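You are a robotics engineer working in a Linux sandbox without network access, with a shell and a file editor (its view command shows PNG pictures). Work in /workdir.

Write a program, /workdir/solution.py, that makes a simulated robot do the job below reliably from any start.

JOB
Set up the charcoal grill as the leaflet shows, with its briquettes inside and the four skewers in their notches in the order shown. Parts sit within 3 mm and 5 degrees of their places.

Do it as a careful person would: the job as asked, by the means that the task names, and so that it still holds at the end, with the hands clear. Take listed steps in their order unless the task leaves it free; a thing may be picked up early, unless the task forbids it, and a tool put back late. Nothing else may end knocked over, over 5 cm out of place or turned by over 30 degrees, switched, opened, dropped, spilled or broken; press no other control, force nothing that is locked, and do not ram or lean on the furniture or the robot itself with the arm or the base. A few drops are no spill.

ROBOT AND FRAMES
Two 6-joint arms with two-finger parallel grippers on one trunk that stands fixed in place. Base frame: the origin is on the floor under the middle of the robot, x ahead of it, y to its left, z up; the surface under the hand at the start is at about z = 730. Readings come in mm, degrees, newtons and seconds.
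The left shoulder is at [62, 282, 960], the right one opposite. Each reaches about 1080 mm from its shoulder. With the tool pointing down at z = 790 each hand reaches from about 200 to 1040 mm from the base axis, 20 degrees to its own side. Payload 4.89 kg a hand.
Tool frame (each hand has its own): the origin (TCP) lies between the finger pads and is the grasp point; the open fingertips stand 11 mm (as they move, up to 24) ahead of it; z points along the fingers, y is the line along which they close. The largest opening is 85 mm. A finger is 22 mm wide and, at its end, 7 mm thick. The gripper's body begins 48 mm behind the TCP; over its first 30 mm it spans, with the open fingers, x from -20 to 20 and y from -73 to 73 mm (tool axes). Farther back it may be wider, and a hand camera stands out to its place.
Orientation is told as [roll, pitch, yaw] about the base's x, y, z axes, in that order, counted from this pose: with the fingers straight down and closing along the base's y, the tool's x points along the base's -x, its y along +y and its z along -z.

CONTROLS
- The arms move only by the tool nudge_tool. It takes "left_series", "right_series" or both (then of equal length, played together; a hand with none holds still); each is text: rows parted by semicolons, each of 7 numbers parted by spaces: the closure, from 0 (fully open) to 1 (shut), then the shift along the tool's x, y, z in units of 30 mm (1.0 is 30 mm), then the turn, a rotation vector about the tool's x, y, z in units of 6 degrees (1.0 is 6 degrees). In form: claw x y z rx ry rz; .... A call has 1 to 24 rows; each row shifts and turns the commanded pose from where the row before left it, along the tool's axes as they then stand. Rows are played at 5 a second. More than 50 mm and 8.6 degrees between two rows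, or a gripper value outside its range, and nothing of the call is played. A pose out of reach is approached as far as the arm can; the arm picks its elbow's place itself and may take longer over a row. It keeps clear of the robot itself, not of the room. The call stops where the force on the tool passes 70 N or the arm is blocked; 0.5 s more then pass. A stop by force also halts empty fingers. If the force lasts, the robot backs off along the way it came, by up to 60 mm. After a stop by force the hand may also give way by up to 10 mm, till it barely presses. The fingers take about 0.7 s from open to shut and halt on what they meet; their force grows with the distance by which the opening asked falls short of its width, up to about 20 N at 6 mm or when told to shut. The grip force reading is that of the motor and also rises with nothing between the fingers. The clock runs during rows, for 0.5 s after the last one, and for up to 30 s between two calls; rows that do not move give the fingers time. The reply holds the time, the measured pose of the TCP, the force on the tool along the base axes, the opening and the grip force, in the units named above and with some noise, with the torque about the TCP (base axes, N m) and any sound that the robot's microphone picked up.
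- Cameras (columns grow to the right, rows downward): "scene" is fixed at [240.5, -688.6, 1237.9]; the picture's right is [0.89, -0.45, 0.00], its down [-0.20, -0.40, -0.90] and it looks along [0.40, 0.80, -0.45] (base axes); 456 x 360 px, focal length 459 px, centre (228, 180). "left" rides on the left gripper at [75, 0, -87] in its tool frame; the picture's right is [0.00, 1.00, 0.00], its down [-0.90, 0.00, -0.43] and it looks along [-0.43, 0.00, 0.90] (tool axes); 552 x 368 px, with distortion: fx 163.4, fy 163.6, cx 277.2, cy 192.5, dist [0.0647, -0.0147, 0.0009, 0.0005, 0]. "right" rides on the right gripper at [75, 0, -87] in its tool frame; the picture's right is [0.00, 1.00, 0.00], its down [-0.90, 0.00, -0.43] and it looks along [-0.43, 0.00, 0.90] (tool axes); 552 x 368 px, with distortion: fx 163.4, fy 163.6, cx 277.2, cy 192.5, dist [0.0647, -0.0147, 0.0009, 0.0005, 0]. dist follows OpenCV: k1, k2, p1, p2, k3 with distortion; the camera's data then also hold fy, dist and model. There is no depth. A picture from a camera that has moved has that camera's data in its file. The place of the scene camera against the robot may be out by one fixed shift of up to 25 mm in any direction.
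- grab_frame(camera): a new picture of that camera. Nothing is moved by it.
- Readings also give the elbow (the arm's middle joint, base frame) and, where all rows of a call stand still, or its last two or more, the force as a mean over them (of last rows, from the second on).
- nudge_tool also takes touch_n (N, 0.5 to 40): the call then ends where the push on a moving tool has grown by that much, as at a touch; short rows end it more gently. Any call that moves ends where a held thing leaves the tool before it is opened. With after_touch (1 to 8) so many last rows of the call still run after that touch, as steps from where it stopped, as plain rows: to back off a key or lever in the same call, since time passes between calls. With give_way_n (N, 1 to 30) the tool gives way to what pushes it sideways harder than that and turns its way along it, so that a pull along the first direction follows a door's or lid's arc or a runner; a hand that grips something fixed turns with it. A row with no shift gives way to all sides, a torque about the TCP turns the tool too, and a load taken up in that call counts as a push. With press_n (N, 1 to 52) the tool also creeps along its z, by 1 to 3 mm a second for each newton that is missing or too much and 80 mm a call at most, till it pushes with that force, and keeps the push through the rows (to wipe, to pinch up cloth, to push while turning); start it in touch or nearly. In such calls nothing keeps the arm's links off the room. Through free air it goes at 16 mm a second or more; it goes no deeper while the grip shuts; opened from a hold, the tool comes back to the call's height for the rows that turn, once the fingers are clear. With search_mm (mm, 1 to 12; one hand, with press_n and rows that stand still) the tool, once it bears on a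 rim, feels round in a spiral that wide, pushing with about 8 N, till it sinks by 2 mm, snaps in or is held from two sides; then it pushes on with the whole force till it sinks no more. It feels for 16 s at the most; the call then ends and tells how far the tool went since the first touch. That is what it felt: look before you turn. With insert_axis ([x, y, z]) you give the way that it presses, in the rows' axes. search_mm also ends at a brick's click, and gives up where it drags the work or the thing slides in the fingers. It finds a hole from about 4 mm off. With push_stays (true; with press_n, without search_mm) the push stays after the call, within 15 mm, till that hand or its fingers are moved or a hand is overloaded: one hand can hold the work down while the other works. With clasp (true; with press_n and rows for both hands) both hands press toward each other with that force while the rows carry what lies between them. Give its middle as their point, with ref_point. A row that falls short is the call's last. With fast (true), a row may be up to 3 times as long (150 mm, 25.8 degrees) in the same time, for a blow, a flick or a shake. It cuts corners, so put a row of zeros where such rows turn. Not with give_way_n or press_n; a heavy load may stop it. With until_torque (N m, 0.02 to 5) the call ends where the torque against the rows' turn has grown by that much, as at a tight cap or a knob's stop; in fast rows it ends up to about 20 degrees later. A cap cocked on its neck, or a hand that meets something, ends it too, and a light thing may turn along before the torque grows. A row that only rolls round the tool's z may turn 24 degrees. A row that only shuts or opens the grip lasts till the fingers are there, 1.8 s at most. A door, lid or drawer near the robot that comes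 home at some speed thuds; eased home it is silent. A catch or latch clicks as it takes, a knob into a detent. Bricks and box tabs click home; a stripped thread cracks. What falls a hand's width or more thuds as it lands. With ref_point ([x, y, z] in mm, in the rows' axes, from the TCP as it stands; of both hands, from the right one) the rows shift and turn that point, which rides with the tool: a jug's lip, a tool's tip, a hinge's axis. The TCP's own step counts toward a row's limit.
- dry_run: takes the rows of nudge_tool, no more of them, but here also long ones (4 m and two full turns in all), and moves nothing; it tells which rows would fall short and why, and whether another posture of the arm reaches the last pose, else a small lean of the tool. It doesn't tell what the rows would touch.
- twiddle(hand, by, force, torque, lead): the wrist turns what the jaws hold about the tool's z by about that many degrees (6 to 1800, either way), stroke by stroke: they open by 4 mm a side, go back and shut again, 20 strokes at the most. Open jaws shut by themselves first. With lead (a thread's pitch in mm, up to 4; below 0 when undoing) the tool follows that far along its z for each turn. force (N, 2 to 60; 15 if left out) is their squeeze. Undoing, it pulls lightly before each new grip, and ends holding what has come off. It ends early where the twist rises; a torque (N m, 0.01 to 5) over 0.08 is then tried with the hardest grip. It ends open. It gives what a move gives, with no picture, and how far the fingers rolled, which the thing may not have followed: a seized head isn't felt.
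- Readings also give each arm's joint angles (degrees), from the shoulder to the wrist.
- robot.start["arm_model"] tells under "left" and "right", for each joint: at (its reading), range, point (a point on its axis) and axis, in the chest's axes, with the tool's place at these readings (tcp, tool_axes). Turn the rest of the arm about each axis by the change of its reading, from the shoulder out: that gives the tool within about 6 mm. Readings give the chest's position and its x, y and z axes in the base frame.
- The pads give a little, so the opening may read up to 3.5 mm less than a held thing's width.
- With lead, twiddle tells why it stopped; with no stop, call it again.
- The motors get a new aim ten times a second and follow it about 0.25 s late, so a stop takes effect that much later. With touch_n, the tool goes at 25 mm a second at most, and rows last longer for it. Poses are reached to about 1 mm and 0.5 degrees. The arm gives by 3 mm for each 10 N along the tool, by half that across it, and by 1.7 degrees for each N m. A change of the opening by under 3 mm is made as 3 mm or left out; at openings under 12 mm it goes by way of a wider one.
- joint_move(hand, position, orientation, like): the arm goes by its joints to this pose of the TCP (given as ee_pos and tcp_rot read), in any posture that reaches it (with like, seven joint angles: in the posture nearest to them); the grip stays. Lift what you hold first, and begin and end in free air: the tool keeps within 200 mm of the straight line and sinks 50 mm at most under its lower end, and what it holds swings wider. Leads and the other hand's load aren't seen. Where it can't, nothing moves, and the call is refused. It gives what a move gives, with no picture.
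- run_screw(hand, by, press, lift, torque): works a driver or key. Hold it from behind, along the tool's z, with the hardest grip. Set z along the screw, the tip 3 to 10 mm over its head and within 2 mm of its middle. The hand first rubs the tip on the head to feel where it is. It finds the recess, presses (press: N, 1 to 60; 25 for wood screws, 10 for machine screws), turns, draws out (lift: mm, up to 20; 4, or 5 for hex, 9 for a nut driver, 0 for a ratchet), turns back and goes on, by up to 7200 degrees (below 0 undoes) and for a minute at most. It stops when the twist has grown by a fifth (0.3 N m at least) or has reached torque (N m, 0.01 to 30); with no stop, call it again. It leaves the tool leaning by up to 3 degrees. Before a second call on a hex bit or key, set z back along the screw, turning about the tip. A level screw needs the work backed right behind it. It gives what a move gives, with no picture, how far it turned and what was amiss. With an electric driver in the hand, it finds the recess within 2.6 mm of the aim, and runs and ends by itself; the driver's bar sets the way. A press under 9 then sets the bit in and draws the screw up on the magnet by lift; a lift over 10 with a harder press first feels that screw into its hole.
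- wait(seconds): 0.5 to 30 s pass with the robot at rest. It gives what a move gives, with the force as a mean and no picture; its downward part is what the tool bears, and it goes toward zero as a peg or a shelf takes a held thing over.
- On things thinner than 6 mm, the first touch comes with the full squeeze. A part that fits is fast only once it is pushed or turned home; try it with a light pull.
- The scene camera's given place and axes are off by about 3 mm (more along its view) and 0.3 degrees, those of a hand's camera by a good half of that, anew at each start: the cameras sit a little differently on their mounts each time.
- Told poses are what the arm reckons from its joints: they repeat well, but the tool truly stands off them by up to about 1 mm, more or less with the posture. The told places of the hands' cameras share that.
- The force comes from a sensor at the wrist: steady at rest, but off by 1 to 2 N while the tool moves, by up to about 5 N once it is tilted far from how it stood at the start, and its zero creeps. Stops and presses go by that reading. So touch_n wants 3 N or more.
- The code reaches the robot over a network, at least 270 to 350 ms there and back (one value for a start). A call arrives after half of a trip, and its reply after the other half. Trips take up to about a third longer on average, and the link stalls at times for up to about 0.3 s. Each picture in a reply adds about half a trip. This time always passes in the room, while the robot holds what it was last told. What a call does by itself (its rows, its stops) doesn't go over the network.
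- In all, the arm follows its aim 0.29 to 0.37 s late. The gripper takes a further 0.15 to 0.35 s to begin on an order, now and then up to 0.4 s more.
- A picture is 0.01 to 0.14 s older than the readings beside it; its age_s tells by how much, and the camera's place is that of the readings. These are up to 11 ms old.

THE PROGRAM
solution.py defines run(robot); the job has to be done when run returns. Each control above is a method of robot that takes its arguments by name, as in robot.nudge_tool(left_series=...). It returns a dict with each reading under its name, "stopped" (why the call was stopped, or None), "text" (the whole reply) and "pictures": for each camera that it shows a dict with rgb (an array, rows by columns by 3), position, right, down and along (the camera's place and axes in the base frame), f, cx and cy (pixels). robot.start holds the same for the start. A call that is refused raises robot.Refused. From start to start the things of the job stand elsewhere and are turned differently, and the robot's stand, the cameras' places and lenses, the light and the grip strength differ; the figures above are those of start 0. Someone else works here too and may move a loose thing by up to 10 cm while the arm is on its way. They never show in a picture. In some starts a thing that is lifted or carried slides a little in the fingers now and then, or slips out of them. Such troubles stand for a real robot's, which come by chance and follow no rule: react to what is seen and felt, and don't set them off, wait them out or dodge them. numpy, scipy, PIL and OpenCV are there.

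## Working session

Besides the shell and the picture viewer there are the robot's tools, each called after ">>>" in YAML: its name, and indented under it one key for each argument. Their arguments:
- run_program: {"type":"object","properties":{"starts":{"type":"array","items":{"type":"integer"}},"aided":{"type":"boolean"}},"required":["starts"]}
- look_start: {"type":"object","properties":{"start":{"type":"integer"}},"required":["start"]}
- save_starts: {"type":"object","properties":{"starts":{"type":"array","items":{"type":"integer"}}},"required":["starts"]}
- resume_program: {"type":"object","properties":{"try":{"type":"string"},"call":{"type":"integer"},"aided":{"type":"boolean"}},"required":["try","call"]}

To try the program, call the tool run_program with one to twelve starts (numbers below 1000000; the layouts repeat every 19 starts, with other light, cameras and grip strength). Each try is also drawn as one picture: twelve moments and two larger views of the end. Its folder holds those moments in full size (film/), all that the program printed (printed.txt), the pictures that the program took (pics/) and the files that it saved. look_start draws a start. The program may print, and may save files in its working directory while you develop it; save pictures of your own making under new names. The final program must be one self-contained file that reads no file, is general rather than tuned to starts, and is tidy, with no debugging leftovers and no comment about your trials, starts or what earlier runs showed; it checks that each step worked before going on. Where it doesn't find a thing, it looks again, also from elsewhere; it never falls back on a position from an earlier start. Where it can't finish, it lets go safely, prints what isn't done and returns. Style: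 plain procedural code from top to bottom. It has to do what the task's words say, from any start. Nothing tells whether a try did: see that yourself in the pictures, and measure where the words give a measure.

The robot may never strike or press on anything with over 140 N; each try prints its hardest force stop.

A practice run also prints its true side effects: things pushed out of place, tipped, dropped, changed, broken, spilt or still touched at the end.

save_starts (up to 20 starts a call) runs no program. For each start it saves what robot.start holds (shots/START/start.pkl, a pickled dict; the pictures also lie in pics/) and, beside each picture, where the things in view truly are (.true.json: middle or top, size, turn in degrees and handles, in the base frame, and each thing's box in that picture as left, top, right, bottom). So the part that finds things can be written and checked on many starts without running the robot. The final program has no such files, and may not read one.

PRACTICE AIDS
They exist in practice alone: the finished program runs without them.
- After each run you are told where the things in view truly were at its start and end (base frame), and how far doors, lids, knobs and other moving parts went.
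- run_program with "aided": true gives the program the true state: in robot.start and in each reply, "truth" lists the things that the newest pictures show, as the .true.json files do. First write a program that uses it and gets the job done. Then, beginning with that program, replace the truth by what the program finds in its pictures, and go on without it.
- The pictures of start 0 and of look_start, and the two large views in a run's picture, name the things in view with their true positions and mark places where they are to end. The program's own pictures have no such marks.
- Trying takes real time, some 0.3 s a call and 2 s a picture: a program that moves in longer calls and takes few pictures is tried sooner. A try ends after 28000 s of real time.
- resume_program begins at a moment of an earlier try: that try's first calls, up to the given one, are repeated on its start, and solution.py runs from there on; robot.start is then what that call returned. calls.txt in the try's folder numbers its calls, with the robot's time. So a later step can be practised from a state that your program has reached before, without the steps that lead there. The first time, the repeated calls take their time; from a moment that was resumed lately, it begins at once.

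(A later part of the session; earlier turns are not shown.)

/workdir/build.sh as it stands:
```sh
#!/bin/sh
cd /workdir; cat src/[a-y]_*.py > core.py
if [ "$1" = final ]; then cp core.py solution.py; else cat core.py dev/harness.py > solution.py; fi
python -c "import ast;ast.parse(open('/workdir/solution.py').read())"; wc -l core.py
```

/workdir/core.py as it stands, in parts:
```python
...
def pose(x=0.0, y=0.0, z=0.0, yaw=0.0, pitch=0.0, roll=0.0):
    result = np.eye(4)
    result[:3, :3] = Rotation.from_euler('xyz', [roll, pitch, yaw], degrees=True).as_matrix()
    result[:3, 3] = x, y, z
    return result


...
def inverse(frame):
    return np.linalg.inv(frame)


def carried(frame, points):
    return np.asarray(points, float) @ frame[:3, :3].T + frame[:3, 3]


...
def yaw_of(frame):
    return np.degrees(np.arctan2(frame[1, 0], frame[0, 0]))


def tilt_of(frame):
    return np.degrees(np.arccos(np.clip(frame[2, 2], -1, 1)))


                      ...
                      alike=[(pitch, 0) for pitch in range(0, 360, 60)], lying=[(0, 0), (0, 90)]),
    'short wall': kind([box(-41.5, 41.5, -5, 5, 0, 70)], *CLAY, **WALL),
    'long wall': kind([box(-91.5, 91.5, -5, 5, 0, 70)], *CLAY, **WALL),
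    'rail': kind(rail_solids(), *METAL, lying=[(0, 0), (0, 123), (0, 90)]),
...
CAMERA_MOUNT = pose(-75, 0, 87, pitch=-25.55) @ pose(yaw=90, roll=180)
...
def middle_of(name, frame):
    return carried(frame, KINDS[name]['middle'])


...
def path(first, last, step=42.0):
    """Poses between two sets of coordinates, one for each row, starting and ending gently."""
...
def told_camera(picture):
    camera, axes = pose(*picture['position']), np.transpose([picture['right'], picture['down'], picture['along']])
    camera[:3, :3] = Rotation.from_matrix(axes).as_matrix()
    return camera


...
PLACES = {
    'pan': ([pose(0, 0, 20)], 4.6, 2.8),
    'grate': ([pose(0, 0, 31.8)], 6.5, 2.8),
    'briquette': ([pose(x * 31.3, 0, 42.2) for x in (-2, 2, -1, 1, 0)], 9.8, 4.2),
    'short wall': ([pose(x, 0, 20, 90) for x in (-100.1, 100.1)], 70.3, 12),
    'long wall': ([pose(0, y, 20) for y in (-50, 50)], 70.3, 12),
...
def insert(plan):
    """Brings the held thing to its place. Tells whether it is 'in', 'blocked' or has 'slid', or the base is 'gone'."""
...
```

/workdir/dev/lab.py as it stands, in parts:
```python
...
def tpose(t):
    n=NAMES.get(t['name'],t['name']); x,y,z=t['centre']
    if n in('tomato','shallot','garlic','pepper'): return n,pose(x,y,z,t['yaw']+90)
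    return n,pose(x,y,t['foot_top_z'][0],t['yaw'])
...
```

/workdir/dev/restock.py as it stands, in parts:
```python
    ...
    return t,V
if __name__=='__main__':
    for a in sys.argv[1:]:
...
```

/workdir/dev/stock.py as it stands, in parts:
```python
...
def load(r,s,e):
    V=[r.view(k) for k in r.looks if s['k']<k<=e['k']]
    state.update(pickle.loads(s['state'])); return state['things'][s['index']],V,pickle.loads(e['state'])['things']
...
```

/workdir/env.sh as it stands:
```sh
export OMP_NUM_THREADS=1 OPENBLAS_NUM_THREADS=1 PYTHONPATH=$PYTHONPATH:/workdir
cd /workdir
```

```bash
cd /workdir && . ./env.sh && cat dev/ends.py; ls runs/034_start904 runs/034_start904/film; cat runs/034_*/printed.txt; python dev/ends.py 034; cat dev/acc.py
```

```text
"""Rectified top view of the finished grill from the last pictures of each try of a batch."""
import sys,glob,json,cv2,numpy as np
sys.path.insert(0,'/workdir')
from core import project,told_camera,inverse,carried
tiles=[]
for d in sorted(glob.glob('/workdir/runs/%s_*'%sys.argv[1])):
    fs=sorted(glob.glob(d+'/pics/*.json'),key=lambda f:int(f.split('/')[-1].split('_')[0]))[-4:]
    P=[json.load(open(f)) for f in fs]; C=[told_camera(p) for p in P]
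    c=np.mean([x[:2,3] for x in C],0); i=int(np.argmin([x[0,3] for x in C]))
    u,v=np.mgrid[150:-150:-0.75,150:-150:-0.75]; pts=np.dstack([c[0]+u,c[1]+v,np.full_like(u,830)])
    px=project(P[i],carried(inverse(C[i]),pts)).astype(np.float32)
    im=cv2.remap(cv2.imread(fs[i][:-4]+'png'),px[...,0],px[...,1],cv2.INTER_CUBIC); im=np.uint8(255*(im/255.)**0.75)
    cv2.putText(im,d.split('start')[-1],(5,22),0,0.7,(0,255,255),2); tiles.append(im)
tiles+=[np.zeros_like(tiles[0])]*(-len(tiles)%4)
cv2.imwrite('/workdir/tmp/ends.png',np.vstack([np.hstack(tiles[i:i+4]) for i in range(0,len(tiles),4)]))
runs/034_start904:
calls.txt
film
film.png
pics
printed.txt
solution.py

runs/034_start904/film:
00_0s.png
01_37s.png
02_106s.png
03_163s.png
04_262s.png
05_379s.png
06_479s.png
07_669s.png
08_920s.png
09_1135s.png
10_1330s.png
11_1480s.png
"""True offsets of the fitted parts from their places at the end of harness tries."""
from dev.rl import *
import collections
E=collections.defaultdict(list)
for d in sys.argv[1:]:
    log=pickle.load(open(d+'/log.pkl','rb'))['log']; T=next((e[2]['truth'] for e in log[::-1] if e[2].get('truth')),None)
    if not T: continue
    B=[t for t in T if NAMES.get(t['name'])=='base']
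    if not B: continue
    b=tpose(B[0])[1]
    if b[1,0]<0: b=b@pose(yaw=180)
    for t in T:
        n=NAMES.get(t['name'])
        if n not in PLACES: continue
        c=carried(inverse(b),t['centre']); pl=min(PLACES[n][0],key=lambda p:np.linalg.norm(middle_of(n,p)-c))
        e=(c-middle_of(n,pl))@pl[:3,:3]
        if np.linalg.norm(e)<15: E[n].append((np.linalg.norm(e[:2]),*e,os.path.basename(d)))
for n,x in E.items():
    a=np.array([r[:4] for r in x]); print('%-11s'%n,len(x),'dist',np.percentile(a[:,0],[50,90,99,100]),'mean',a[:,1:].mean(0),'sd',a[:,1:].std(0),[(r[4],np.round(r[1:3],1)) for r in sorted(x)[::-1][:3] if r[0]>2.3])
```

View /workdir/start0/pics/000_left.png

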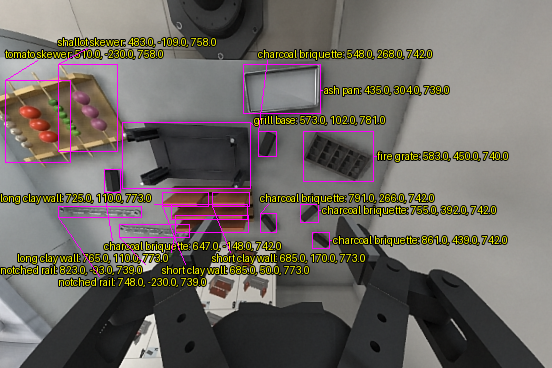

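View /workdir/tmp/ends.png

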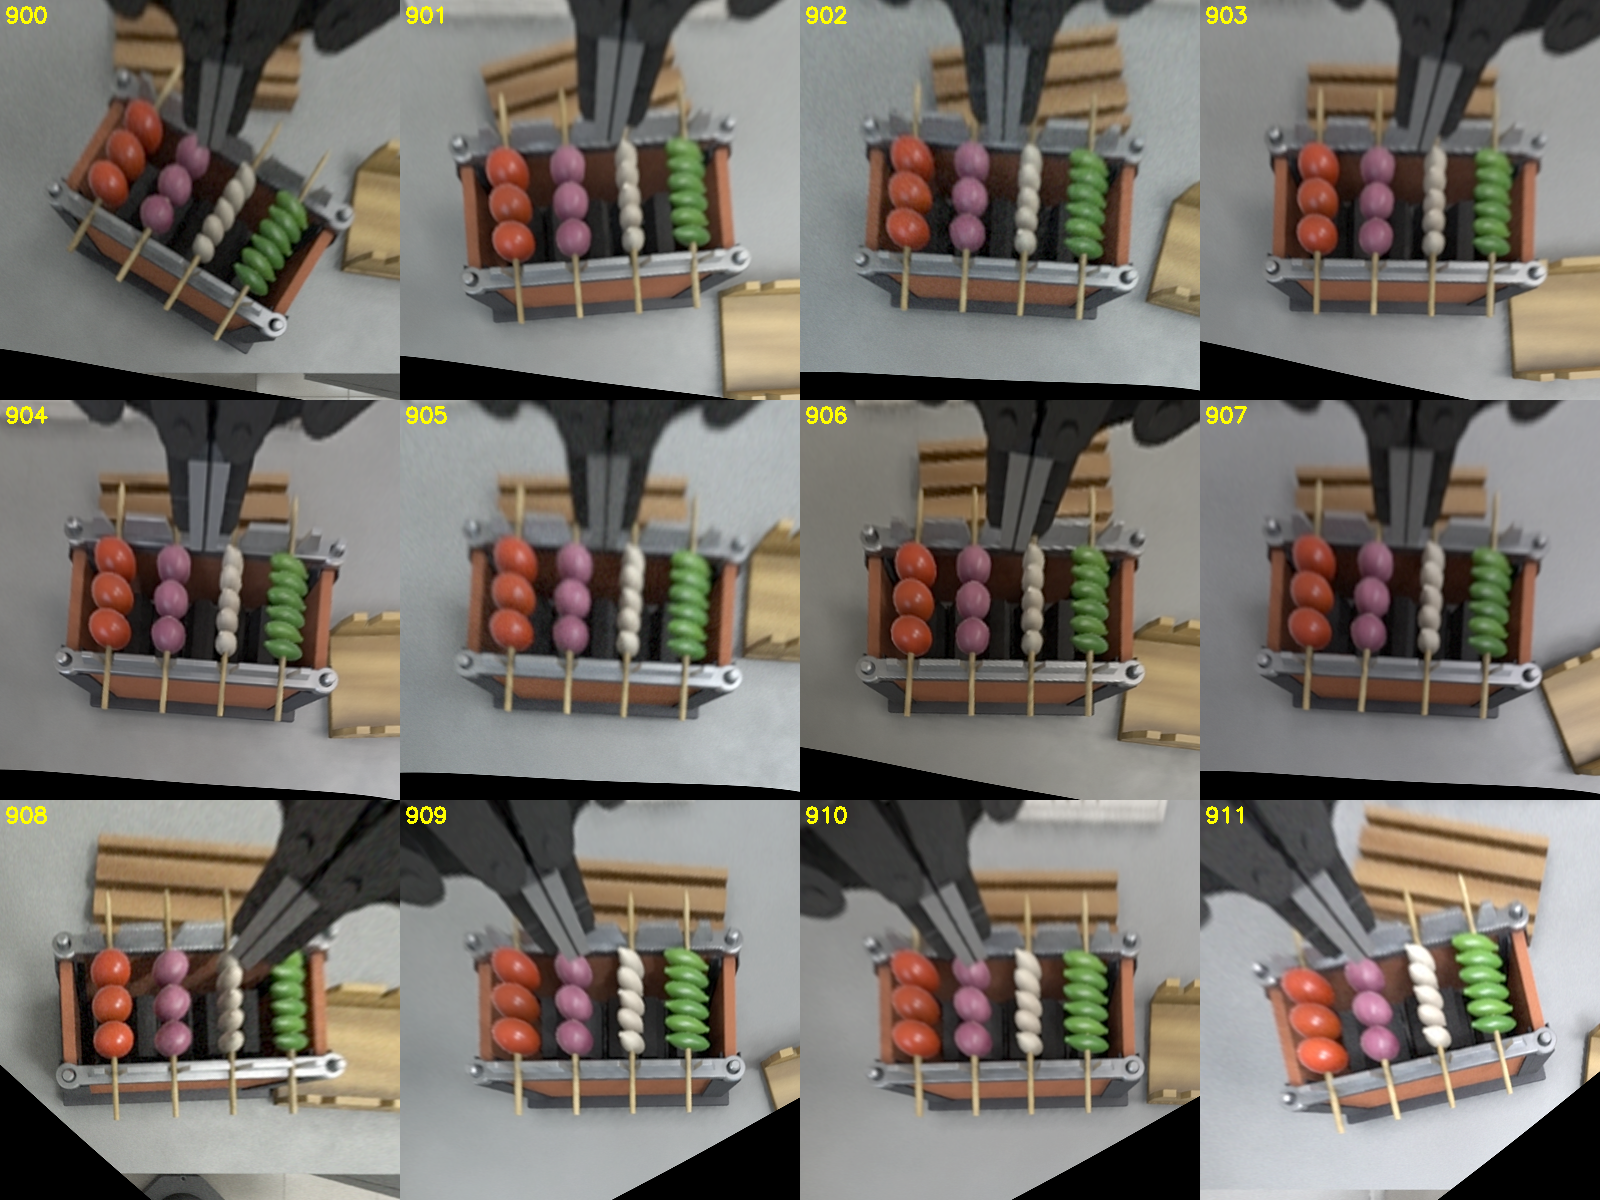

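```bash
cd /workdir && . ./env.sh && cat > tmp/off34.py <<'E'
from core import *
D={
900:"573 115 -121|572 115 59|573 115 -121|606 169 59|590 142 -122|541 61 -121|573 116 58|557 87 59|616 89 -121|625 201 -31|531 141 -121|520 30 -31|616 89 -121|531 141 59|607 172 -121|585 134 -121",
901:"516 102 -85|516 101 -85|516 102 -85|522 40 -85|513 133 95|515 101 -86|511 164 -85|519 71 94|466 98 -85|507 201 5|566 106 -85|524 1 5|467 97 -85|567 106 95|510 167 -85|514 123 -85",
902:"514 174 -94|515 173 87|514 174 -94|518 236 -94|514 174 -94|517 205 -94|511 113 87|512 143 -94|564 171 -94|520 274 -3|465 177 -93|507 74 -4|465 178 -94|564 171 86|518 240 -94|516 196 -94",
903:"618 103 -91|618 103 89|619 104 -91|617 72 89|617 104 89|620 137 -91|617 41 88|619 166 -91|668 100 -91|616 2 179|568 104 -91|619 202 -2|668 101 -91|568 104 -91|619 168 -91|619 124 -91",
904:"522 157 -95|522 158 85|523 156 -95|521 126 -95|517 94 -95|523 155 86|525 189 86|529 217 -95|573 153 -95|514 58 175|472 162 -95|530 257 -4|572 153 -95|473 161 -95|528 223 -95|524 179 -95",
905:"528 200 -93|528 200 -93|528 200 -93|525 137 -93|530 232 -92|526 169 87|528 201 88|531 263 -93|578 198 -92|524 100 177|478 203 -93|532 301 -3|578 198 87|478 203 -93|531 266 -93|529 222 -93",
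906:"613 122 -91|614 122 89|614 121 89|612 122 -91|612 90 89|613 153 89|612 59 89|613 184 -91|562 123 -91|612 21 -1|663 122 -91|613 222 -1|663 120 -91|563 123 -91|612 188 -93|613 144 -91",
907:"501 163 -93|500 163 -93|501 162 -93|497 99 87|501 162 -94|502 195 87|499 132 87|504 226 -94|551 160 -93|495 63 177|451 165 -93|506 263 -3|451 166 -93|551 159 -93|505 229 -94|502 185 -96",
908:"586 317 -87|587 317 -88|586 317 -87|583 379 93|586 286 92|589 254 -87|584 350 -88|586 317 93|636 320 -87|590 217 -177|536 315 -87|582 417 3|536 315 -88|636 319 93|583 383 -87|585 339 -87",
909:"669 100 -89|670 100 91|669 100 -89|670 68 -89|670 36 91|670 99 91|669 131 91|669 162 -89|719 102 -89|667 200 1|620 99 -89|672 -1 -179|719 101 -89|619 99 -89|669 166 -89|669 121 -89",
910:"670 107 -89|670 107 92|671 105 91|670 137 -89|670 106 -89|668 168 -89|670 75 91|671 41 91|720 108 -89|673 7 -179|620 107 -88|666 207 1|719 108 -89|620 106 -88|668 173 -89|669 130 -88",
911:"655 216 -77|655 215 -77|654 216 -77|640 277 103|647 246 103|661 185 -77|655 215 -77|668 154 103|704 226 -77|632 314 -167|606 204 -77|678 118 -167|606 204 -77|703 226 -77|640 280 -77|650 237 -77"}
N=['pan','grate']+['briquette']*5+['long wall','short wall']*2+['rail']*2+['tomato','shallot']
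def report(D):
  for s,t in D.items():
    r=np.array([x.split() for x in t.split('|')],float); b=pose(*r[0,:2],0,r[0,2]+180*(r[0,2]<0)); W={}; T=0
    for n,(x,y,a) in zip(N,r[1:]):
        d=min(np.linalg.norm((b@p)[:2,3]-[x,y]) for p in PLACES[n][0]); W[n]=max(W.get(n,0),d); T=max(T,abs((a-r[0,2]+45)%90-45))
    g=pose(*r[2,:2],0,r[2,2]); bg=max(min(np.linalg.norm((g@p)[:2,3]-q[:2]) for p in PLACES['briquette'][0]) for q in r[3:8])
    print(s,' '.join('%s %.1f'%x for x in W.items()),'| briq vs grate %.1f'%bg,'| turn',T)
if __name__=='__main__': report(D)
E
python -m tmp.off34; cat runs/034_start910/pics/$(ls runs/034_start910/pics | grep json | sed -n 30p); ls runs/034_start910/pics | wc -l; ls runs/034_start910/pics | head
```

```text
900 pan 1.0 grate 0.0 briquette 1.2 long wall 0.9 short wall 1.7 rail 0.9 tomato 0.4 shallot 0.7 | briq vs grate 1.2 | turn 1.0
901 pan 1.0 grate 0.0 briquette 1.4 long wall 0.4 short wall 1.5 rail 1.2 tomato 0.8 shallot 0.9 | briq vs grate 1.4 | turn 1.0
902 pan 1.4 grate 0.0 briquette 2.0 long wall 1.0 short wall 1.0 rail 1.0 tomato 0.6 shallot 0.5 | briq vs grate 2.0 | turn 1.0
903 pan 0.0 grate 1.4 briquette 3.1 long wall 2.1 short wall 1.3 rail 1.1 tomato 1.0 shallot 1.2 | briq vs grate 2.0 | turn 1.0
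904 pan 1.0 grate 1.4 briquette 2.8 long wall 1.2 short wall 1.0 rail 0.9 tomato 0.4 shallot 0.1 | briq vs grate 2.0 | turn 1.0
905 pan 0.0 grate 0.0 briquette 1.0 long wall 0.6 short wall 1.6 rail 0.6 tomato 0.5 shallot 0.2 | briq vs grate 1.0 | turn 1.0
906 pan 1.0 grate 1.4 briquette 1.2 long wall 1.0 short wall 1.7 rail 1.1 tomato 2.2 shallot 0.4 | briq vs grate 2.2 | turn 2.0
907 pan 1.0 grate 1.0 briquette 1.7 long wall 0.6 short wall 0.8 rail 1.4 tomato 0.6 shallot 0.2 | briq vs grate 1.9 | turn 3.0
908 pan 1.0 grate 0.0 briquette 1.8 long wall 0.6 short wall 1.2 rail 0.6 tomato 0.5 shallot 0.2 | briq vs grate 1.8 | turn 1.0
909 pan 1.0 grate 0.0 briquette 1.4 long wall 1.1 short wall 1.6 rail 0.1 tomato 1.2 shallot 1.1 | briq vs grate 1.4 | turn 0
910 pan 0.0 grate 2.2 briquette 3.4 long wall 0.9 short wall 2.3 rail 1.0 tomato 0.8 shallot 1.2 | briq vs grate 2.0 | turn 1.0
911 pan 1.0 grate 1.0 briquette 1.5 long wall 1.3 short wall 0.7 rail 1.4 tomato 0.3 shallot 0.4 | briq vs grate 1.4 | turn 0
{"position": [725.0, 334.9, 961.2], "right": [0.9488, -0.3157, -0.0042], "down": [-0.2836, -0.8579, 0.4284], "along": [-0.1389, -0.4052, -0.9036], "f": 163.4, "cx": 277.2, "cy": 192.5, "fy": 163.6, "dist": [0.0647, -0.0147, 0.0009, 0.0005, 0], "model": "radial", "age_s": 0.123}514
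000_left.json
000_left.png
000_right.json
000_right.png
000_scene.json
000_scene.png
002_left.json
002_left.png
004_right.json
004_right.png
```

```bash
cd /workdir && . ./env.sh && python -m dev.acc runs/033_* runs/032_* runs/031_* runs/030_* runs/028_* runs/027_* 2>&1 | cut -c1-330; cat > tmp/briq.py <<'E'
"""When do grate and briquettes come off their middles? True offsets against the base over time."""
from dev.rl import *
for d in sys.argv[1:]:
    if not os.path.exists(d+'/log.pkl'): continue
    log=pickle.load(open(d+'/log.pkl','rb'))['log']; last=None; out=[]; b=None
    for k,e in enumerate(log,1):
        T=e[2].get('truth') if isinstance(e[2],dict) else None
        if not T: continue
        B=[t for t in T if NAMES.get(t['name'])=='base']
        if not B: continue
        b=tpose(B[0])[1]
        if b[1,0]<0: b=b@pose(yaw=180)
        now={}
        for t in T:
            n=NAMES.get(t['name'])
            if n not in('pan','grate','briquette'): continue
            c=carried(inverse(b),t['centre']); i,pl=min(enumerate(PLACES[n][0]),key=lambda p:np.linalg.norm(middle_of(n,p[1])-c)); x=c-middle_of(n,pl)
            if np.linalg.norm(x)<6 and abs(x[2])<1: now[n[0]+str(i)]=x[:2]
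        last=last or {}
        for key,x in now.items():
            if key not in last or np.linalg.norm(x-last[key])>0.5: out.append('%d:%s(%.1f,%.1f)'%(k,key,*x)); last[key]=x
    if last: print(os.path.basename(d),'max %.1f'%max(np.linalg.norm(x) for x in last.values()),' '.join(out))
E
python -m tmp.briq runs/032_* runs/033_* | cut -c1-330
```

```text
pan         47 dist [1.   1.41 1.41 1.41] mean [ 0.03 -0.34  0.05] sd [0.58 0.78 0.  ] []
grate       47 dist [0.   1.   1.41 1.41] mean [ 0.04 -0.18  0.25] sd [0.44 0.57 0.  ] []
briquette   232 dist [0.84 1.64 2.69 2.78] mean [-0.07  0.01  0.1 ] sd [0.84 0.65 0.  ] [('032_start828', array([ 2.3, -1.5])), ('033_start844', array([-2.5, -1.2])), ('033_start846', array([2.7, 0.6]))]
long wall   92 dist [0.89 1.43 1.78 1.81] mean [ 0.11 -0.14  0.  ] sd [0.76 0.58 0.  ] []
short wall  92 dist [0.99 1.73 2.43 2.43] mean [0.27 0.04 0.  ] sd [0.91 0.61 0.  ] [('028_start720', array([ 2.2, -1. ])), ('027_start701', array([ 2.2, -1. ]))]
rail        66 dist [0.77 1.24 1.62 1.62] mean [ 0.08 -0.09 -0.3 ] sd [0.62 0.58 0.  ] []
tomato      33 dist [0.79 1.29 1.31 1.31] mean [ 0.15 -0.07  0.7 ] sd [0.57 0.59 0.  ] []
shallot     33 dist [1.07 1.43 1.8  1.85] mean [ 0.55 -0.29  0.7 ] sd [0.65 0.57 0.  ] []
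032_start824 max 1.0 51:p0(-0.5,0.9) 72:g0(0.0,0.0) 93:b0(0.7,0.1) 115:b1(0.2,0.4) 136:b3(0.6,-0.7) 158:b4(0.0,0.0) 195:b2(-0.1,-0.2)
032_start825 max 1.4 50:p0(-1.1,-0.9) 71:g0(0.1,1.0) 72:g0(0.0,0.0) 93:b0(-0.7,-0.5) 114:b2(0.2,-0.3) 136:b1(-1.4,-0.3) 158:b4(-1.1,-0.9) 180:b3(-0.2,0.3)
032_start826 max 1.4 50:p0(0.1,-1.0) 51:p0(0.0,0.0) 71:g0(1.1,-0.9) 92:b1(-0.4,-0.7) 113:b3(0.8,-0.8) 134:b0(-0.5,-0.4) 156:b4(0.0,0.0) 177:b2(0.3,-1.2) 178:b2(0.2,-0.2)
032_start827 max 1.7 51:p0(0.0,-1.0) 73:g0(0.0,0.0) 94:b1(-0.6,0.1) 116:b2(0.3,0.5) 138:b3(-0.3,-0.5) 176:b4(1.0,0.0) 214:b0(-1.4,0.9)
032_start828 max 2.8 50:p0(0.0,0.0) 71:g0(0.0,0.0) 93:b0(0.4,-0.4) 115:b2(1.3,-1.6) 116:b2(2.3,-1.5) 138:b4(0.0,0.0) 160:b1(-1.3,-0.7) 197:b3(-0.2,0.7)
032_start829 max 1.4 50:p0(0.0,0.0) 71:g0(1.0,0.1) 92:b1(0.4,1.3) 114:b3(0.7,0.7) 135:b0(0.5,-0.2) 157:b4(0.0,0.0) 178:b2(1.2,0.4)
032_start830 max 1.9 65:p0(0.0,-1.0) 87:p0(0.0,-0.0) 87:g0(-1.0,-0.0) 88:p0(0.0,-1.0) 108:b2(0.3,0.5) 130:b1(-0.6,1.1) 131:b1(-1.6,1.1) 151:b3(0.7,-0.4) 172:b0(-1.4,0.9) 173:b0(-1.4,-0.1) 193:b4(-1.0,-0.0)
032_start831 max 1.5 50:p0(0.9,1.1) 86:g0(0.0,0.0) 107:b0(-0.5,0.7) 128:b2(-0.8,0.3) 149:b4(0.0,0.0) 171:b1(1.5,0.4) 208:b3(-0.3,0.6)
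032_start832 max 1.4 50:p0(0.9,-1.1) 51:p0(1.0,-0.1) 71:p0(0.9,-1.1) 71:g0(1.0,-0.1) 72:g0(0.0,0.0) 108:b1(0.5,-0.3) 129:b0(0.5,0.2) 151:g0(-0.1,-1.0) 151:b3(1.8,0.3) 152:b3(0.8,0.3) 173:b2(0.3,0.6) 211:b4(0.0,0.0)
032_start833 max 1.7 50:p0(-0.0,-1.0) 72:g0(0.0,0.0) 93:b0(-1.4,-0.9) 114:b2(0.3,-0.5) 135:b4(-0.0,-1.0) 156:b1(0.4,-1.1) 178:b3(-1.3,-0.5)
032_start834 max 1.0 51:p0(0.0,1.0) 72:g0(0.0,1.0) 73:g0(0.0,0.0) 94:b1(0.4,0.9) 115:b3(-0.3,0.5) 137:b0(0.6,0.1) 159:b4(0.0,1.0) 180:b2(-0.7,-0.4)
032_start835 max 1.4 51:p0(-1.2,-0.7) 72:g0(0.2,1.0) 93:b1(-0.0,-0.1) 94:b1(0.2,0.9) 114:b3(0.7,0.8) 136:b2(-0.5,0.2) 158:b4(0.2,1.0) 195:b0(0.2,1.1) 201:b1(-0.8,1.1) 201:b0(-0.7,1.3) 227:b0(-1.0,0.3) 299:b1(-1.0,0.1)
033_start837 max 1.5 50:p0(0.0,0.0) 68:p0(-0.9,-1.1) 68:g0(0.1,-2.0) 69:p0(-1.0,-0.1) 69:g0(0.0,0.0) 99:b1(0.5,1.4) 136:p0(-0.9,-1.1) 136:b2(-0.8,-0.2) 157:b0(-0.5,-0.4) 158:b0(-0.6,0.6) 199:b3(0.8,0.2) 237:b4(0.0,0.0)
033_start838 max 2.0 72:p0(0.0,0.0) 93:g0(-1.1,-0.9) 94:g0(-0.1,-1.0) 114:b1(-1.5,-1.3) 135:b3(-0.3,-1.7) 136:b3(-0.2,-0.7) 156:b4(0.0,0.0) 157:b4(1.0,-0.1) 178:b0(-1.7,-0.4) 201:b2(-0.8,-0.2)
033_start839 max 1.6 51:p0(0.1,-1.0) 96:g0(0.1,-1.0) 117:b0(-0.0,0.3) 139:b1(1.2,-1.1) 160:b3(0.2,-1.6) 182:b2(0.0,-0.4) 220:b4(-1.0,-0.1)
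033_start840 max 1.0 73:p0(0.5,-1.3) 91:p0(0.0,0.0) 91:g0(-0.9,0.4) 120:b0(0.8,0.2) 121:b0(0.4,-0.7) 157:b1(-0.8,-0.2) 178:b3(1.4,0.2) 179:b3(0.5,0.6) 199:b2(0.8,-0.1) 238:b4(-0.4,-0.9)
033_start841 max 1.7 51:p0(0.1,-1.0) 97:g0(0.0,0.0) 118:b1(1.5,-0.6) 139:b0(-0.5,0.7) 140:b0(-0.5,-0.3) 160:b3(-0.2,-0.4) 206:b2(0.3,-0.6) 244:b4(0.0,0.0)
033_start842 max 1.7 86:p0(-1.0,-1.0) 87:p0(0.0,-1.0) 107:g0(0.0,0.0) 128:b0(-1.4,1.0) 149:b1(-0.6,0.0) 170:b3(0.7,0.0) 171:b3(-0.3,0.0) 192:b2(0.3,0.0) 230:b4(0.0,0.0)
033_start843 max 1.0 50:p0(0.0,0.0) 104:g0(0.0,0.0) 125:b0(-0.7,0.5) 147:b1(0.7,-0.5) 168:b3(-1.6,-0.8) 169:b3(-0.8,-0.3) 208:b4(-0.9,-0.5) 245:b2(0.8,0.3)
033_start844 max 2.8 50:p0(-1.1,-0.9) 51:p0(-1.0,0.1) 71:g0(0.0,0.0) 93:b0(-0.6,0.5) 114:b2(-0.8,-0.2) 161:b1(-0.3,0.6) 216:b4(0.0,0.0) 238:g0(-1.0,0.1) 238:b0(-1.6,0.6) 238:b3(-2.2,-0.5) 238:b4(-1.0,0.1) 238:b1(-1.3,0.7) 254:b3(-2.1,1.5) 254:b1(-2.5,-1.2) 274:b2(-1.8,-0.1)
033_start845 max 1.6 50:p0(-0.9,-1.1) 51:p0(0.0,0.0) 93:g0(0.0,0.0) 94:g0(0.1,-1.0) 114:b1(0.6,-0.6) 120:b1(-0.4,-0.7) 144:b1(1.6,-0.5) 145:b1(1.5,0.5) 165:b3(0.8,-0.8) 186:b0(-0.5,-1.4) 208:b4(0.0,0.0) 209:b4(1.0,0.1) 252:b2(0.2,-0.2)
033_start846 max 2.8 50:p0(-1.0,-0.0) 66:p0(0.0,0.0) 99:p0(0.0,-1.0) 99:g0(1.0,-1.0) 165:b1(1.4,0.1) 187:b2(-0.7,0.4) 226:b0(0.6,-0.1) 273:b4(-1.0,1.0) 279:b4(0.0,0.0) 304:b3(1.7,-0.4) 305:b3(2.7,0.6)
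```

```bash
cd /workdir && . ./env.sh && cat > dev/events.py <<'E'
"""For tries without a log: the look-rounds (four leaning pictures in a row), each with the picture before it."""
import sys,glob,json,cv2,numpy as np
sys.path.insert(0,'/workdir')
from core import told_camera,inverse,CAMERA_MOUNT,tilt_of,yaw_of
rows=[]
for d in sys.argv[1:]:
    fs=sorted(glob.glob('/workdir/runs/%s/pics/*.json'%d),key=lambda f:int(f.split('/')[-1].split('_')[0]))[3:]
    K=[int(f.split('/')[-1].split('_')[0]) for f in fs]; H=[told_camera(json.load(open(f)))@inverse(CAMERA_MOUNT) for f in fs]
    i=14; ev=[]
    while i<len(fs)-4:
        if all(abs(tilt_of(h)-15)<2.5 for h in H[i:i+4]) and all(abs((yaw_of(H[j+1])-yaw_of(H[j]))%360-90)<8 for j in range(i,i+3)): ev.append(i); i+=4
        else: i+=1
    print(d,[(K[i],K[i]-K[i-1],np.mean([h[:2,3] for h in H[i:i+4]],0).round().tolist()) for i in ev])
    for i in ev:
        t=[cv2.resize(np.uint8(255*(cv2.imread(fs[j][:-4]+'png')[:270,76:476]/255.)**0.7),(320,216)) for j in (i-1,i+1)]
        cv2.putText(t[0],'%s:%d'%(d[-3:],K[i-1]),(4,18),0,0.6,(0,255,255),2); cv2.putText(t[1],'%d'%K[i+1],(4,18),0,0.6,(0,255,255),2); rows.append(np.hstack(t+[np.full((216,8,3),255,np.uint8)]))
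rows+=[np.zeros_like(rows[0])]*(-len(rows)%3)
cv2.imwrite('/workdir/tmp/m.png',np.vstack([np.hstack(rows[i:i+3]) for i in range(0,len(rows),3)]))
E
python dev/events.py $(cd runs; ls -d 034_*) ; python dev/events.py 034_start910 >/dev/null
```

```text
034_start900 []
034_start901 []
034_start902 []
034_start903 [(47, 4, [512.0, 375.0]), (63, 7, [504.0, 424.0])]
034_start904 [(49, 6, [434.0, 374.0]), (70, 6, [433.0, 321.0]), (91, 14, [454.0, 334.0]), (130, 5, [521.0, 159.0]), (143, 6, [521.0, 159.0]), (183, 5, [521.0, 159.0]), (196, 6, [521.0, 159.0]), (438, 10, [635.0, 220.0])]
034_start905 [(279, 10, [634.0, 149.0])]
034_start906 [(73, 15, [612.0, 122.0]), (92, 5, [541.0, 299.0]), (146, 12, [623.0, 409.0]), (345, 12, [761.0, 152.0]), (387, 13, [587.0, 366.0]), (416, 9, [768.0, 32.0]), (582, 13, [816.0, -227.0])]
034_start907 [(58, 15, [402.0, 445.0]), (209, 12, [704.0, 449.0]), (256, 12, [545.0, 480.0]), (330, 9, [616.0, 110.0]), (364, 10, [617.0, 110.0])]
034_start908 [(147, 3, [589.0, 254.0]), (472, 9, [588.0, 295.0])]
034_start909 [(442, 8, [669.0, 77.0])]
034_start910 [(155, 5, [875.0, 178.0]), (287, 14, [669.0, 105.0]), (331, 14, [669.0, 105.0]), (374, 14, [670.0, 104.0]), (418, 14, [670.0, 104.0]), (461, 14, [670.0, 105.0]), (504, 14, [669.0, 104.0]), (546, 13, [669.0, 105.0]), (589, 14, [670.0, 104.0]), (631, 13, [670.0, 104.0]), (669, 3, [672.0, 42.0]), (717, 10, [780.0, 51.0])]
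034_start911 [(131, 5, [878.0, 448.0])]
```

View /workdir/tmp/m.png

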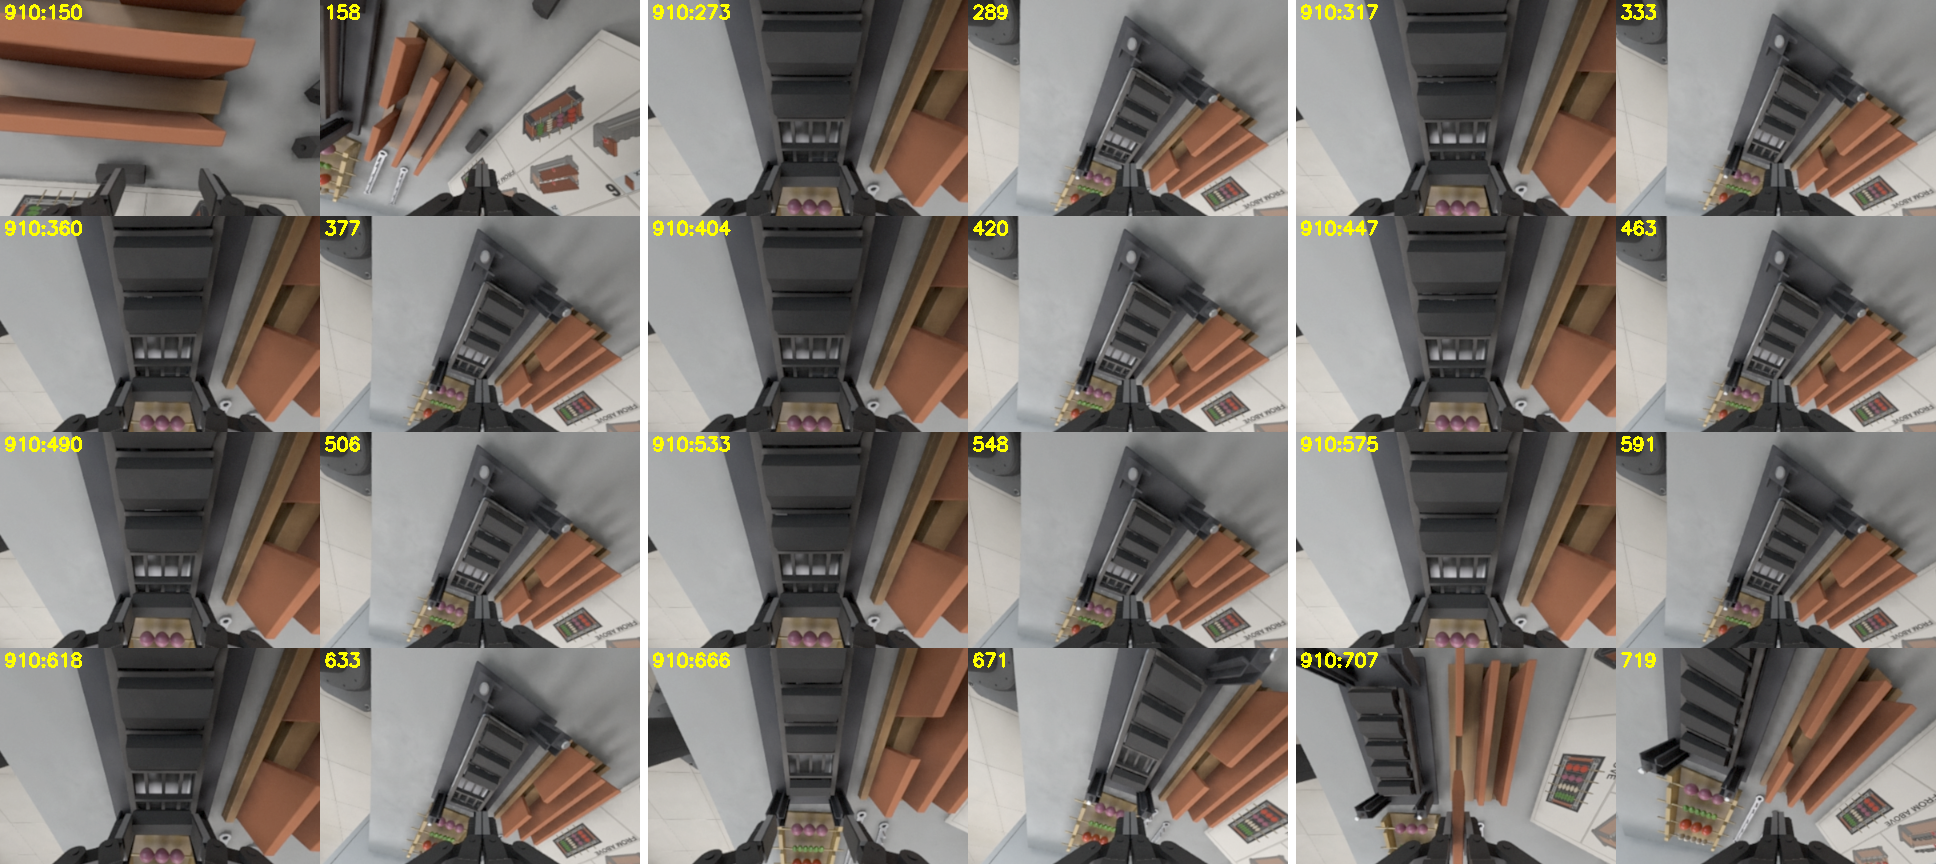

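```bash
cd /workdir && . ./env.sh && ./build.sh
```

```text
1677 core.py
```

>>> run_program:
  starts: [910,904,906,907]
  aided: true

```text
start 910: the program ran to its end; ended at 1016 s after 459 calls; force stops 0; side effects: none; picture: runs/035_start910/film.png
truly, at the start (base frame, mm): grill base middle [670.0, 107.0, 781.0], turned -89.0 degrees; ash pan middle [597.0, 405.0, 739.0], turned 75.0 degrees; fire grate middle [803.0, 499.0, 740.0], turned 151.0 degrees; charcoal briquette middle [710.0, 341.0, 742.0], turned -71.0 degrees; charcoal briquette middle [817.0, 326.0, 742.0], turned -126.0 degrees; charcoal briquette middle [700.0, 265.0, 742.0], turned -108.0 degrees; charcoal briquette middle [886.0, 350.0, 742.0], turned -174.0 degrees; charcoal briquette middle [916.0, 168.0, 742.0], turned -176.0 degrees; long clay wall middle [825.0, 110.0, 773.0], turned -90.0 degrees; short clay wall middle [785.0, 170.0, 773.0], turned -90.0 degrees; long clay wall middle [865.0, 110.0, 773.0], turned -90.0 degrees; short clay wall middle [785.0, 50.0, 773.0], turned -90.0 degrees; notched rail middle [785.0, -145.0, 739.0], turned -90.0 degrees; notched rail middle [852.0, -174.0, 739.0], turned -84.0 degrees; tomato skewer middle [671.0, -193.0, 758.0], turned -92.0 degrees; shallot skewer middle [675.0, -69.0, 758.0], turned -92.0 degrees
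truly, at the end (base frame, mm): grill base middle [670.0, 107.0, 781.0], turned -89.0 degrees; ash pan middle [669.0, 107.0, 759.0], turned 91.0 degrees; fire grate middle [670.0, 107.0, 772.0], turned 92.0 degrees; charcoal briquette middle [669.0, 139.0, 784.0], turned -88.0 degrees; charcoal briquette middle [669.0, 107.0, 784.0], turned -89.0 degrees; charcoal briquette middle [668.0, 170.0, 784.0], turned -88.0 degrees; charcoal briquette middle [671.0, 76.0, 784.0], turned 91.0 degrees; charcoal briquette middle [671.0, 45.0, 784.0], turned 91.0 degrees; long clay wall middle [719.0, 109.0, 785.0], turned -88.0 degrees; short clay wall middle [672.0, 7.0, 785.0], turned -179.0 degrees; long clay wall middle [620.0, 107.0, 785.0], turned -89.0 degrees; short clay wall middle [667.0, 208.0, 785.0], turned 1.0 degrees; notched rail middle [720.0, 108.0, 829.0], turned -89.0 degrees; notched rail middle [620.0, 106.0, 829.0], turned -89.0 degrees; tomato skewer middle [668.0, 174.0, 829.0], turned -89.0 degrees; shallot skewer middle [670.0, 129.0, 829.0], turned -88.0 degrees

start 904: the program ran to its end; ended at 1248 s after 538 calls; force stops 0; side effects: none; picture: runs/035_start904/film.png
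truly, at the start (base frame, mm): grill base middle [522.0, 157.0, 781.0], turned -95.0 degrees; ash pan middle [434.0, 373.0, 739.0], turned 33.0 degrees; fire grate middle [578.0, 381.0, 740.0], turned -90.0 degrees; charcoal briquette middle [690.0, 484.0, 742.0], turned -6.0 degrees; charcoal briquette middle [705.0, 368.0, 742.0], turned -50.0 degrees; charcoal briquette middle [485.0, 524.0, 742.0], turned -155.0 degrees; charcoal briquette middle [621.0, 592.0, 742.0], turned 165.0 degrees; charcoal briquette middle [791.0, 495.0, 742.0], turned -136.0 degrees; long clay wall middle [675.0, 160.0, 773.0], turned -90.0 degrees; short clay wall middle [635.0, 220.0, 773.0], turned -90.0 degrees; long clay wall middle [715.0, 160.0, 773.0], turned -90.0 degrees; short clay wall middle [635.0, 100.0, 773.0], turned -90.0 degrees; notched rail middle [615.0, -117.0, 739.0], turned -86.0 degrees; notched rail middle [693.0, -75.0, 739.0], turned -75.0 degrees; tomato skewer middle [497.0, -157.0, 758.0], turned -89.0 degrees; shallot skewer middle [494.0, -33.0, 758.0], turned -89.0 degrees
truly, at the end (base frame, mm): grill base middle [522.0, 157.0, 781.0], turned -95.0 degrees; ash pan middle [523.0, 157.0, 759.0], turned 85.0 degrees; fire grate middle [523.0, 156.0, 772.0], turned -95.0 degrees; charcoal briquette middle [519.0, 125.0, 784.0], turned -95.0 degrees; charcoal briquette middle [516.0, 93.0, 784.0], turned -95.0 degrees; charcoal briquette middle [522.0, 155.0, 784.0], turned 85.0 degrees; charcoal briquette middle [524.0, 188.0, 784.0], turned 85.0 degrees; charcoal briquette middle [529.0, 217.0, 784.0], turned -95.0 degrees; long clay wall middle [573.0, 154.0, 785.0], turned -95.0 degrees; short clay wall middle [514.0, 57.0, 785.0], turned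 175.0 degrees; long clay wall middle [473.0, 161.0, 785.0], turned -95.0 degrees; short clay wall middle [530.0, 257.0, 785.0], turned -4.0 degrees; notched rail middle [573.0, 153.0, 829.0], turned -95.0 degrees; notched rail middle [473.0, 161.0, 829.0], turned -95.0 degrees; tomato skewer middle [528.0, 222.0, 829.0], turned -95.0 degrees; shallot skewer middle [524.0, 179.0, 829.0], turned -95.0 degrees

start 906: the program ran to its end; ended at 1493 s after 625 calls; force stops 0; side effects: none; picture: runs/035_start906/film.png
truly, at the start (base frame, mm): grill base middle [613.0, 122.0, 781.0], turned -91.0 degrees; ash pan middle [541.0, 299.0, 739.0], turned -177.0 degrees; fire grate middle [659.0, 463.0, 740.0], turned 175.0 degrees; charcoal briquette middle [496.0, 208.0, 742.0], turned -81.0 degrees; charcoal briquette middle [883.0, 511.0, 742.0], turned 119.0 degrees; charcoal briquette middle [755.0, 316.0, 742.0], turned 59.0 degrees; charcoal briquette middle [884.0, 321.0, 742.0], turned 164.0 degrees; charcoal briquette middle [678.0, 302.0, 742.0], turned -120.0 degrees; long clay wall middle [805.0, 95.0, 773.0], turned -87.0 degrees; short clay wall middle [761.0, 152.0, 773.0], turned -87.0 degrees; long clay wall middle [845.0, 97.0, 773.0], turned -87.0 degrees; short clay wall middle [769.0, 32.0, 773.0], turned -87.0 degrees; notched rail middle [742.0, -183.0, 739.0], turned -87.0 degrees; notched rail middle [816.0, -227.0, 739.0], turned -98.0 degrees; tomato skewer middle [563.0, -192.0, 758.0], turned -96.0 degrees; shallot skewer middle [577.0, -68.0, 758.0], turned -96.0 degrees
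truly, at the end (base frame, mm): grill base middle [613.0, 122.0, 781.0], turned -91.0 degrees; ash pan middle [614.0, 122.0, 759.0], turned 89.0 degrees; fire grate middle [613.0, 122.0, 772.0], turned 89.0 degrees; charcoal briquette middle [612.0, 91.0, 784.0], turned -91.0 degrees; charcoal briquette middle [613.0, 122.0, 784.0], turned 89.0 degrees; charcoal briquette middle [613.0, 153.0, 784.0], turned 89.0 degrees; charcoal briquette middle [612.0, 60.0, 784.0], turned 89.0 degrees; charcoal briquette middle [614.0, 185.0, 784.0], turned -91.0 degrees; long clay wall middle [563.0, 124.0, 785.0], turned -91.0 degrees; short clay wall middle [614.0, 222.0, 785.0], turned -1.0 degrees; long clay wall middle [663.0, 122.0, 785.0], turned -91.0 degrees; short clay wall middle [610.0, 21.0, 785.0], turned -1.0 degrees; notched rail middle [663.0, 121.0, 829.0], turned -91.0 degrees; notched rail middle [563.0, 122.0, 829.0], turned -91.0 degrees; tomato skewer middle [614.0, 188.0, 829.0], turned -91.0 degrees; shallot skewer middle [614.0, 143.0, 829.0], turned -91.0 degrees

start 907: the program ran to its end; ended at 925 s after 438 calls; force stops 0; side effects: none; picture: runs/035_start907/film.png
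truly, at the start (base frame, mm): grill base middle [501.0, 163.0, 781.0], turned -93.0 degrees; ash pan middle [401.0, 444.0, 739.0], turned -100.0 degrees; fire grate middle [565.0, 399.0, 740.0], turned -89.0 degrees; charcoal briquette middle [758.0, 188.0, 742.0], turned 143.0 degrees; charcoal briquette middle [665.0, 457.0, 742.0], turned 15.0 degrees; charcoal briquette middle [553.0, 539.0, 742.0], turned 164.0 degrees; charcoal briquette middle [710.0, 355.0, 742.0], turned 152.0 degrees; charcoal briquette middle [737.0, 478.0, 742.0], turned -117.0 degrees; long clay wall middle [656.0, 171.0, 773.0], turned -91.0 degrees; short clay wall middle [617.0, 232.0, 773.0], turned -91.0 degrees; long clay wall middle [696.0, 171.0, 773.0], turned -91.0 degrees; short clay wall middle [616.0, 112.0, 773.0], turned -91.0 degrees; notched rail middle [632.0, -137.0, 739.0], turned -89.0 degrees; notched rail middle [729.0, -113.0, 739.0], turned -72.0 degrees; tomato skewer middle [475.0, -170.0, 758.0], turned -69.0 degrees; shallot skewer middle [430.0, -55.0, 758.0], turned -69.0 degrees
truly, at the end (base frame, mm): grill base middle [501.0, 163.0, 781.0], turned -93.0 degrees; ash pan middle [500.0, 163.0, 759.0], turned -93.0 degrees; fire grate middle [501.0, 163.0, 772.0], turned -93.0 degrees; charcoal briquette middle [497.0, 100.0, 784.0], turned 87.0 degrees; charcoal briquette middle [501.0, 162.0, 784.0], turned -93.0 degrees; charcoal briquette middle [503.0, 194.0, 784.0], turned 86.0 degrees; charcoal briquette middle [499.0, 131.0, 784.0], turned 87.0 degrees; charcoal briquette middle [504.0, 225.0, 784.0], turned -94.0 degrees; long clay wall middle [551.0, 160.0, 785.0], turned -93.0 degrees; short clay wall middle [495.0, 63.0, 785.0],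 turned 177.0 degrees; long clay wall middle [451.0, 166.0, 785.0], turned -93.0 degrees; short clay wall middle [506.0, 263.0, 785.0], turned -3.0 degrees; notched rail middle [451.0, 166.0, 829.0], turned -93.0 degrees; notched rail middle [551.0, 160.0, 829.0], turned -93.0 degrees; tomato skewer middle [505.0, 229.0, 829.0], turned -93.0 degrees; shallot skewer middle [503.0, 185.0, 829.0], turned -93.0 degrees
```

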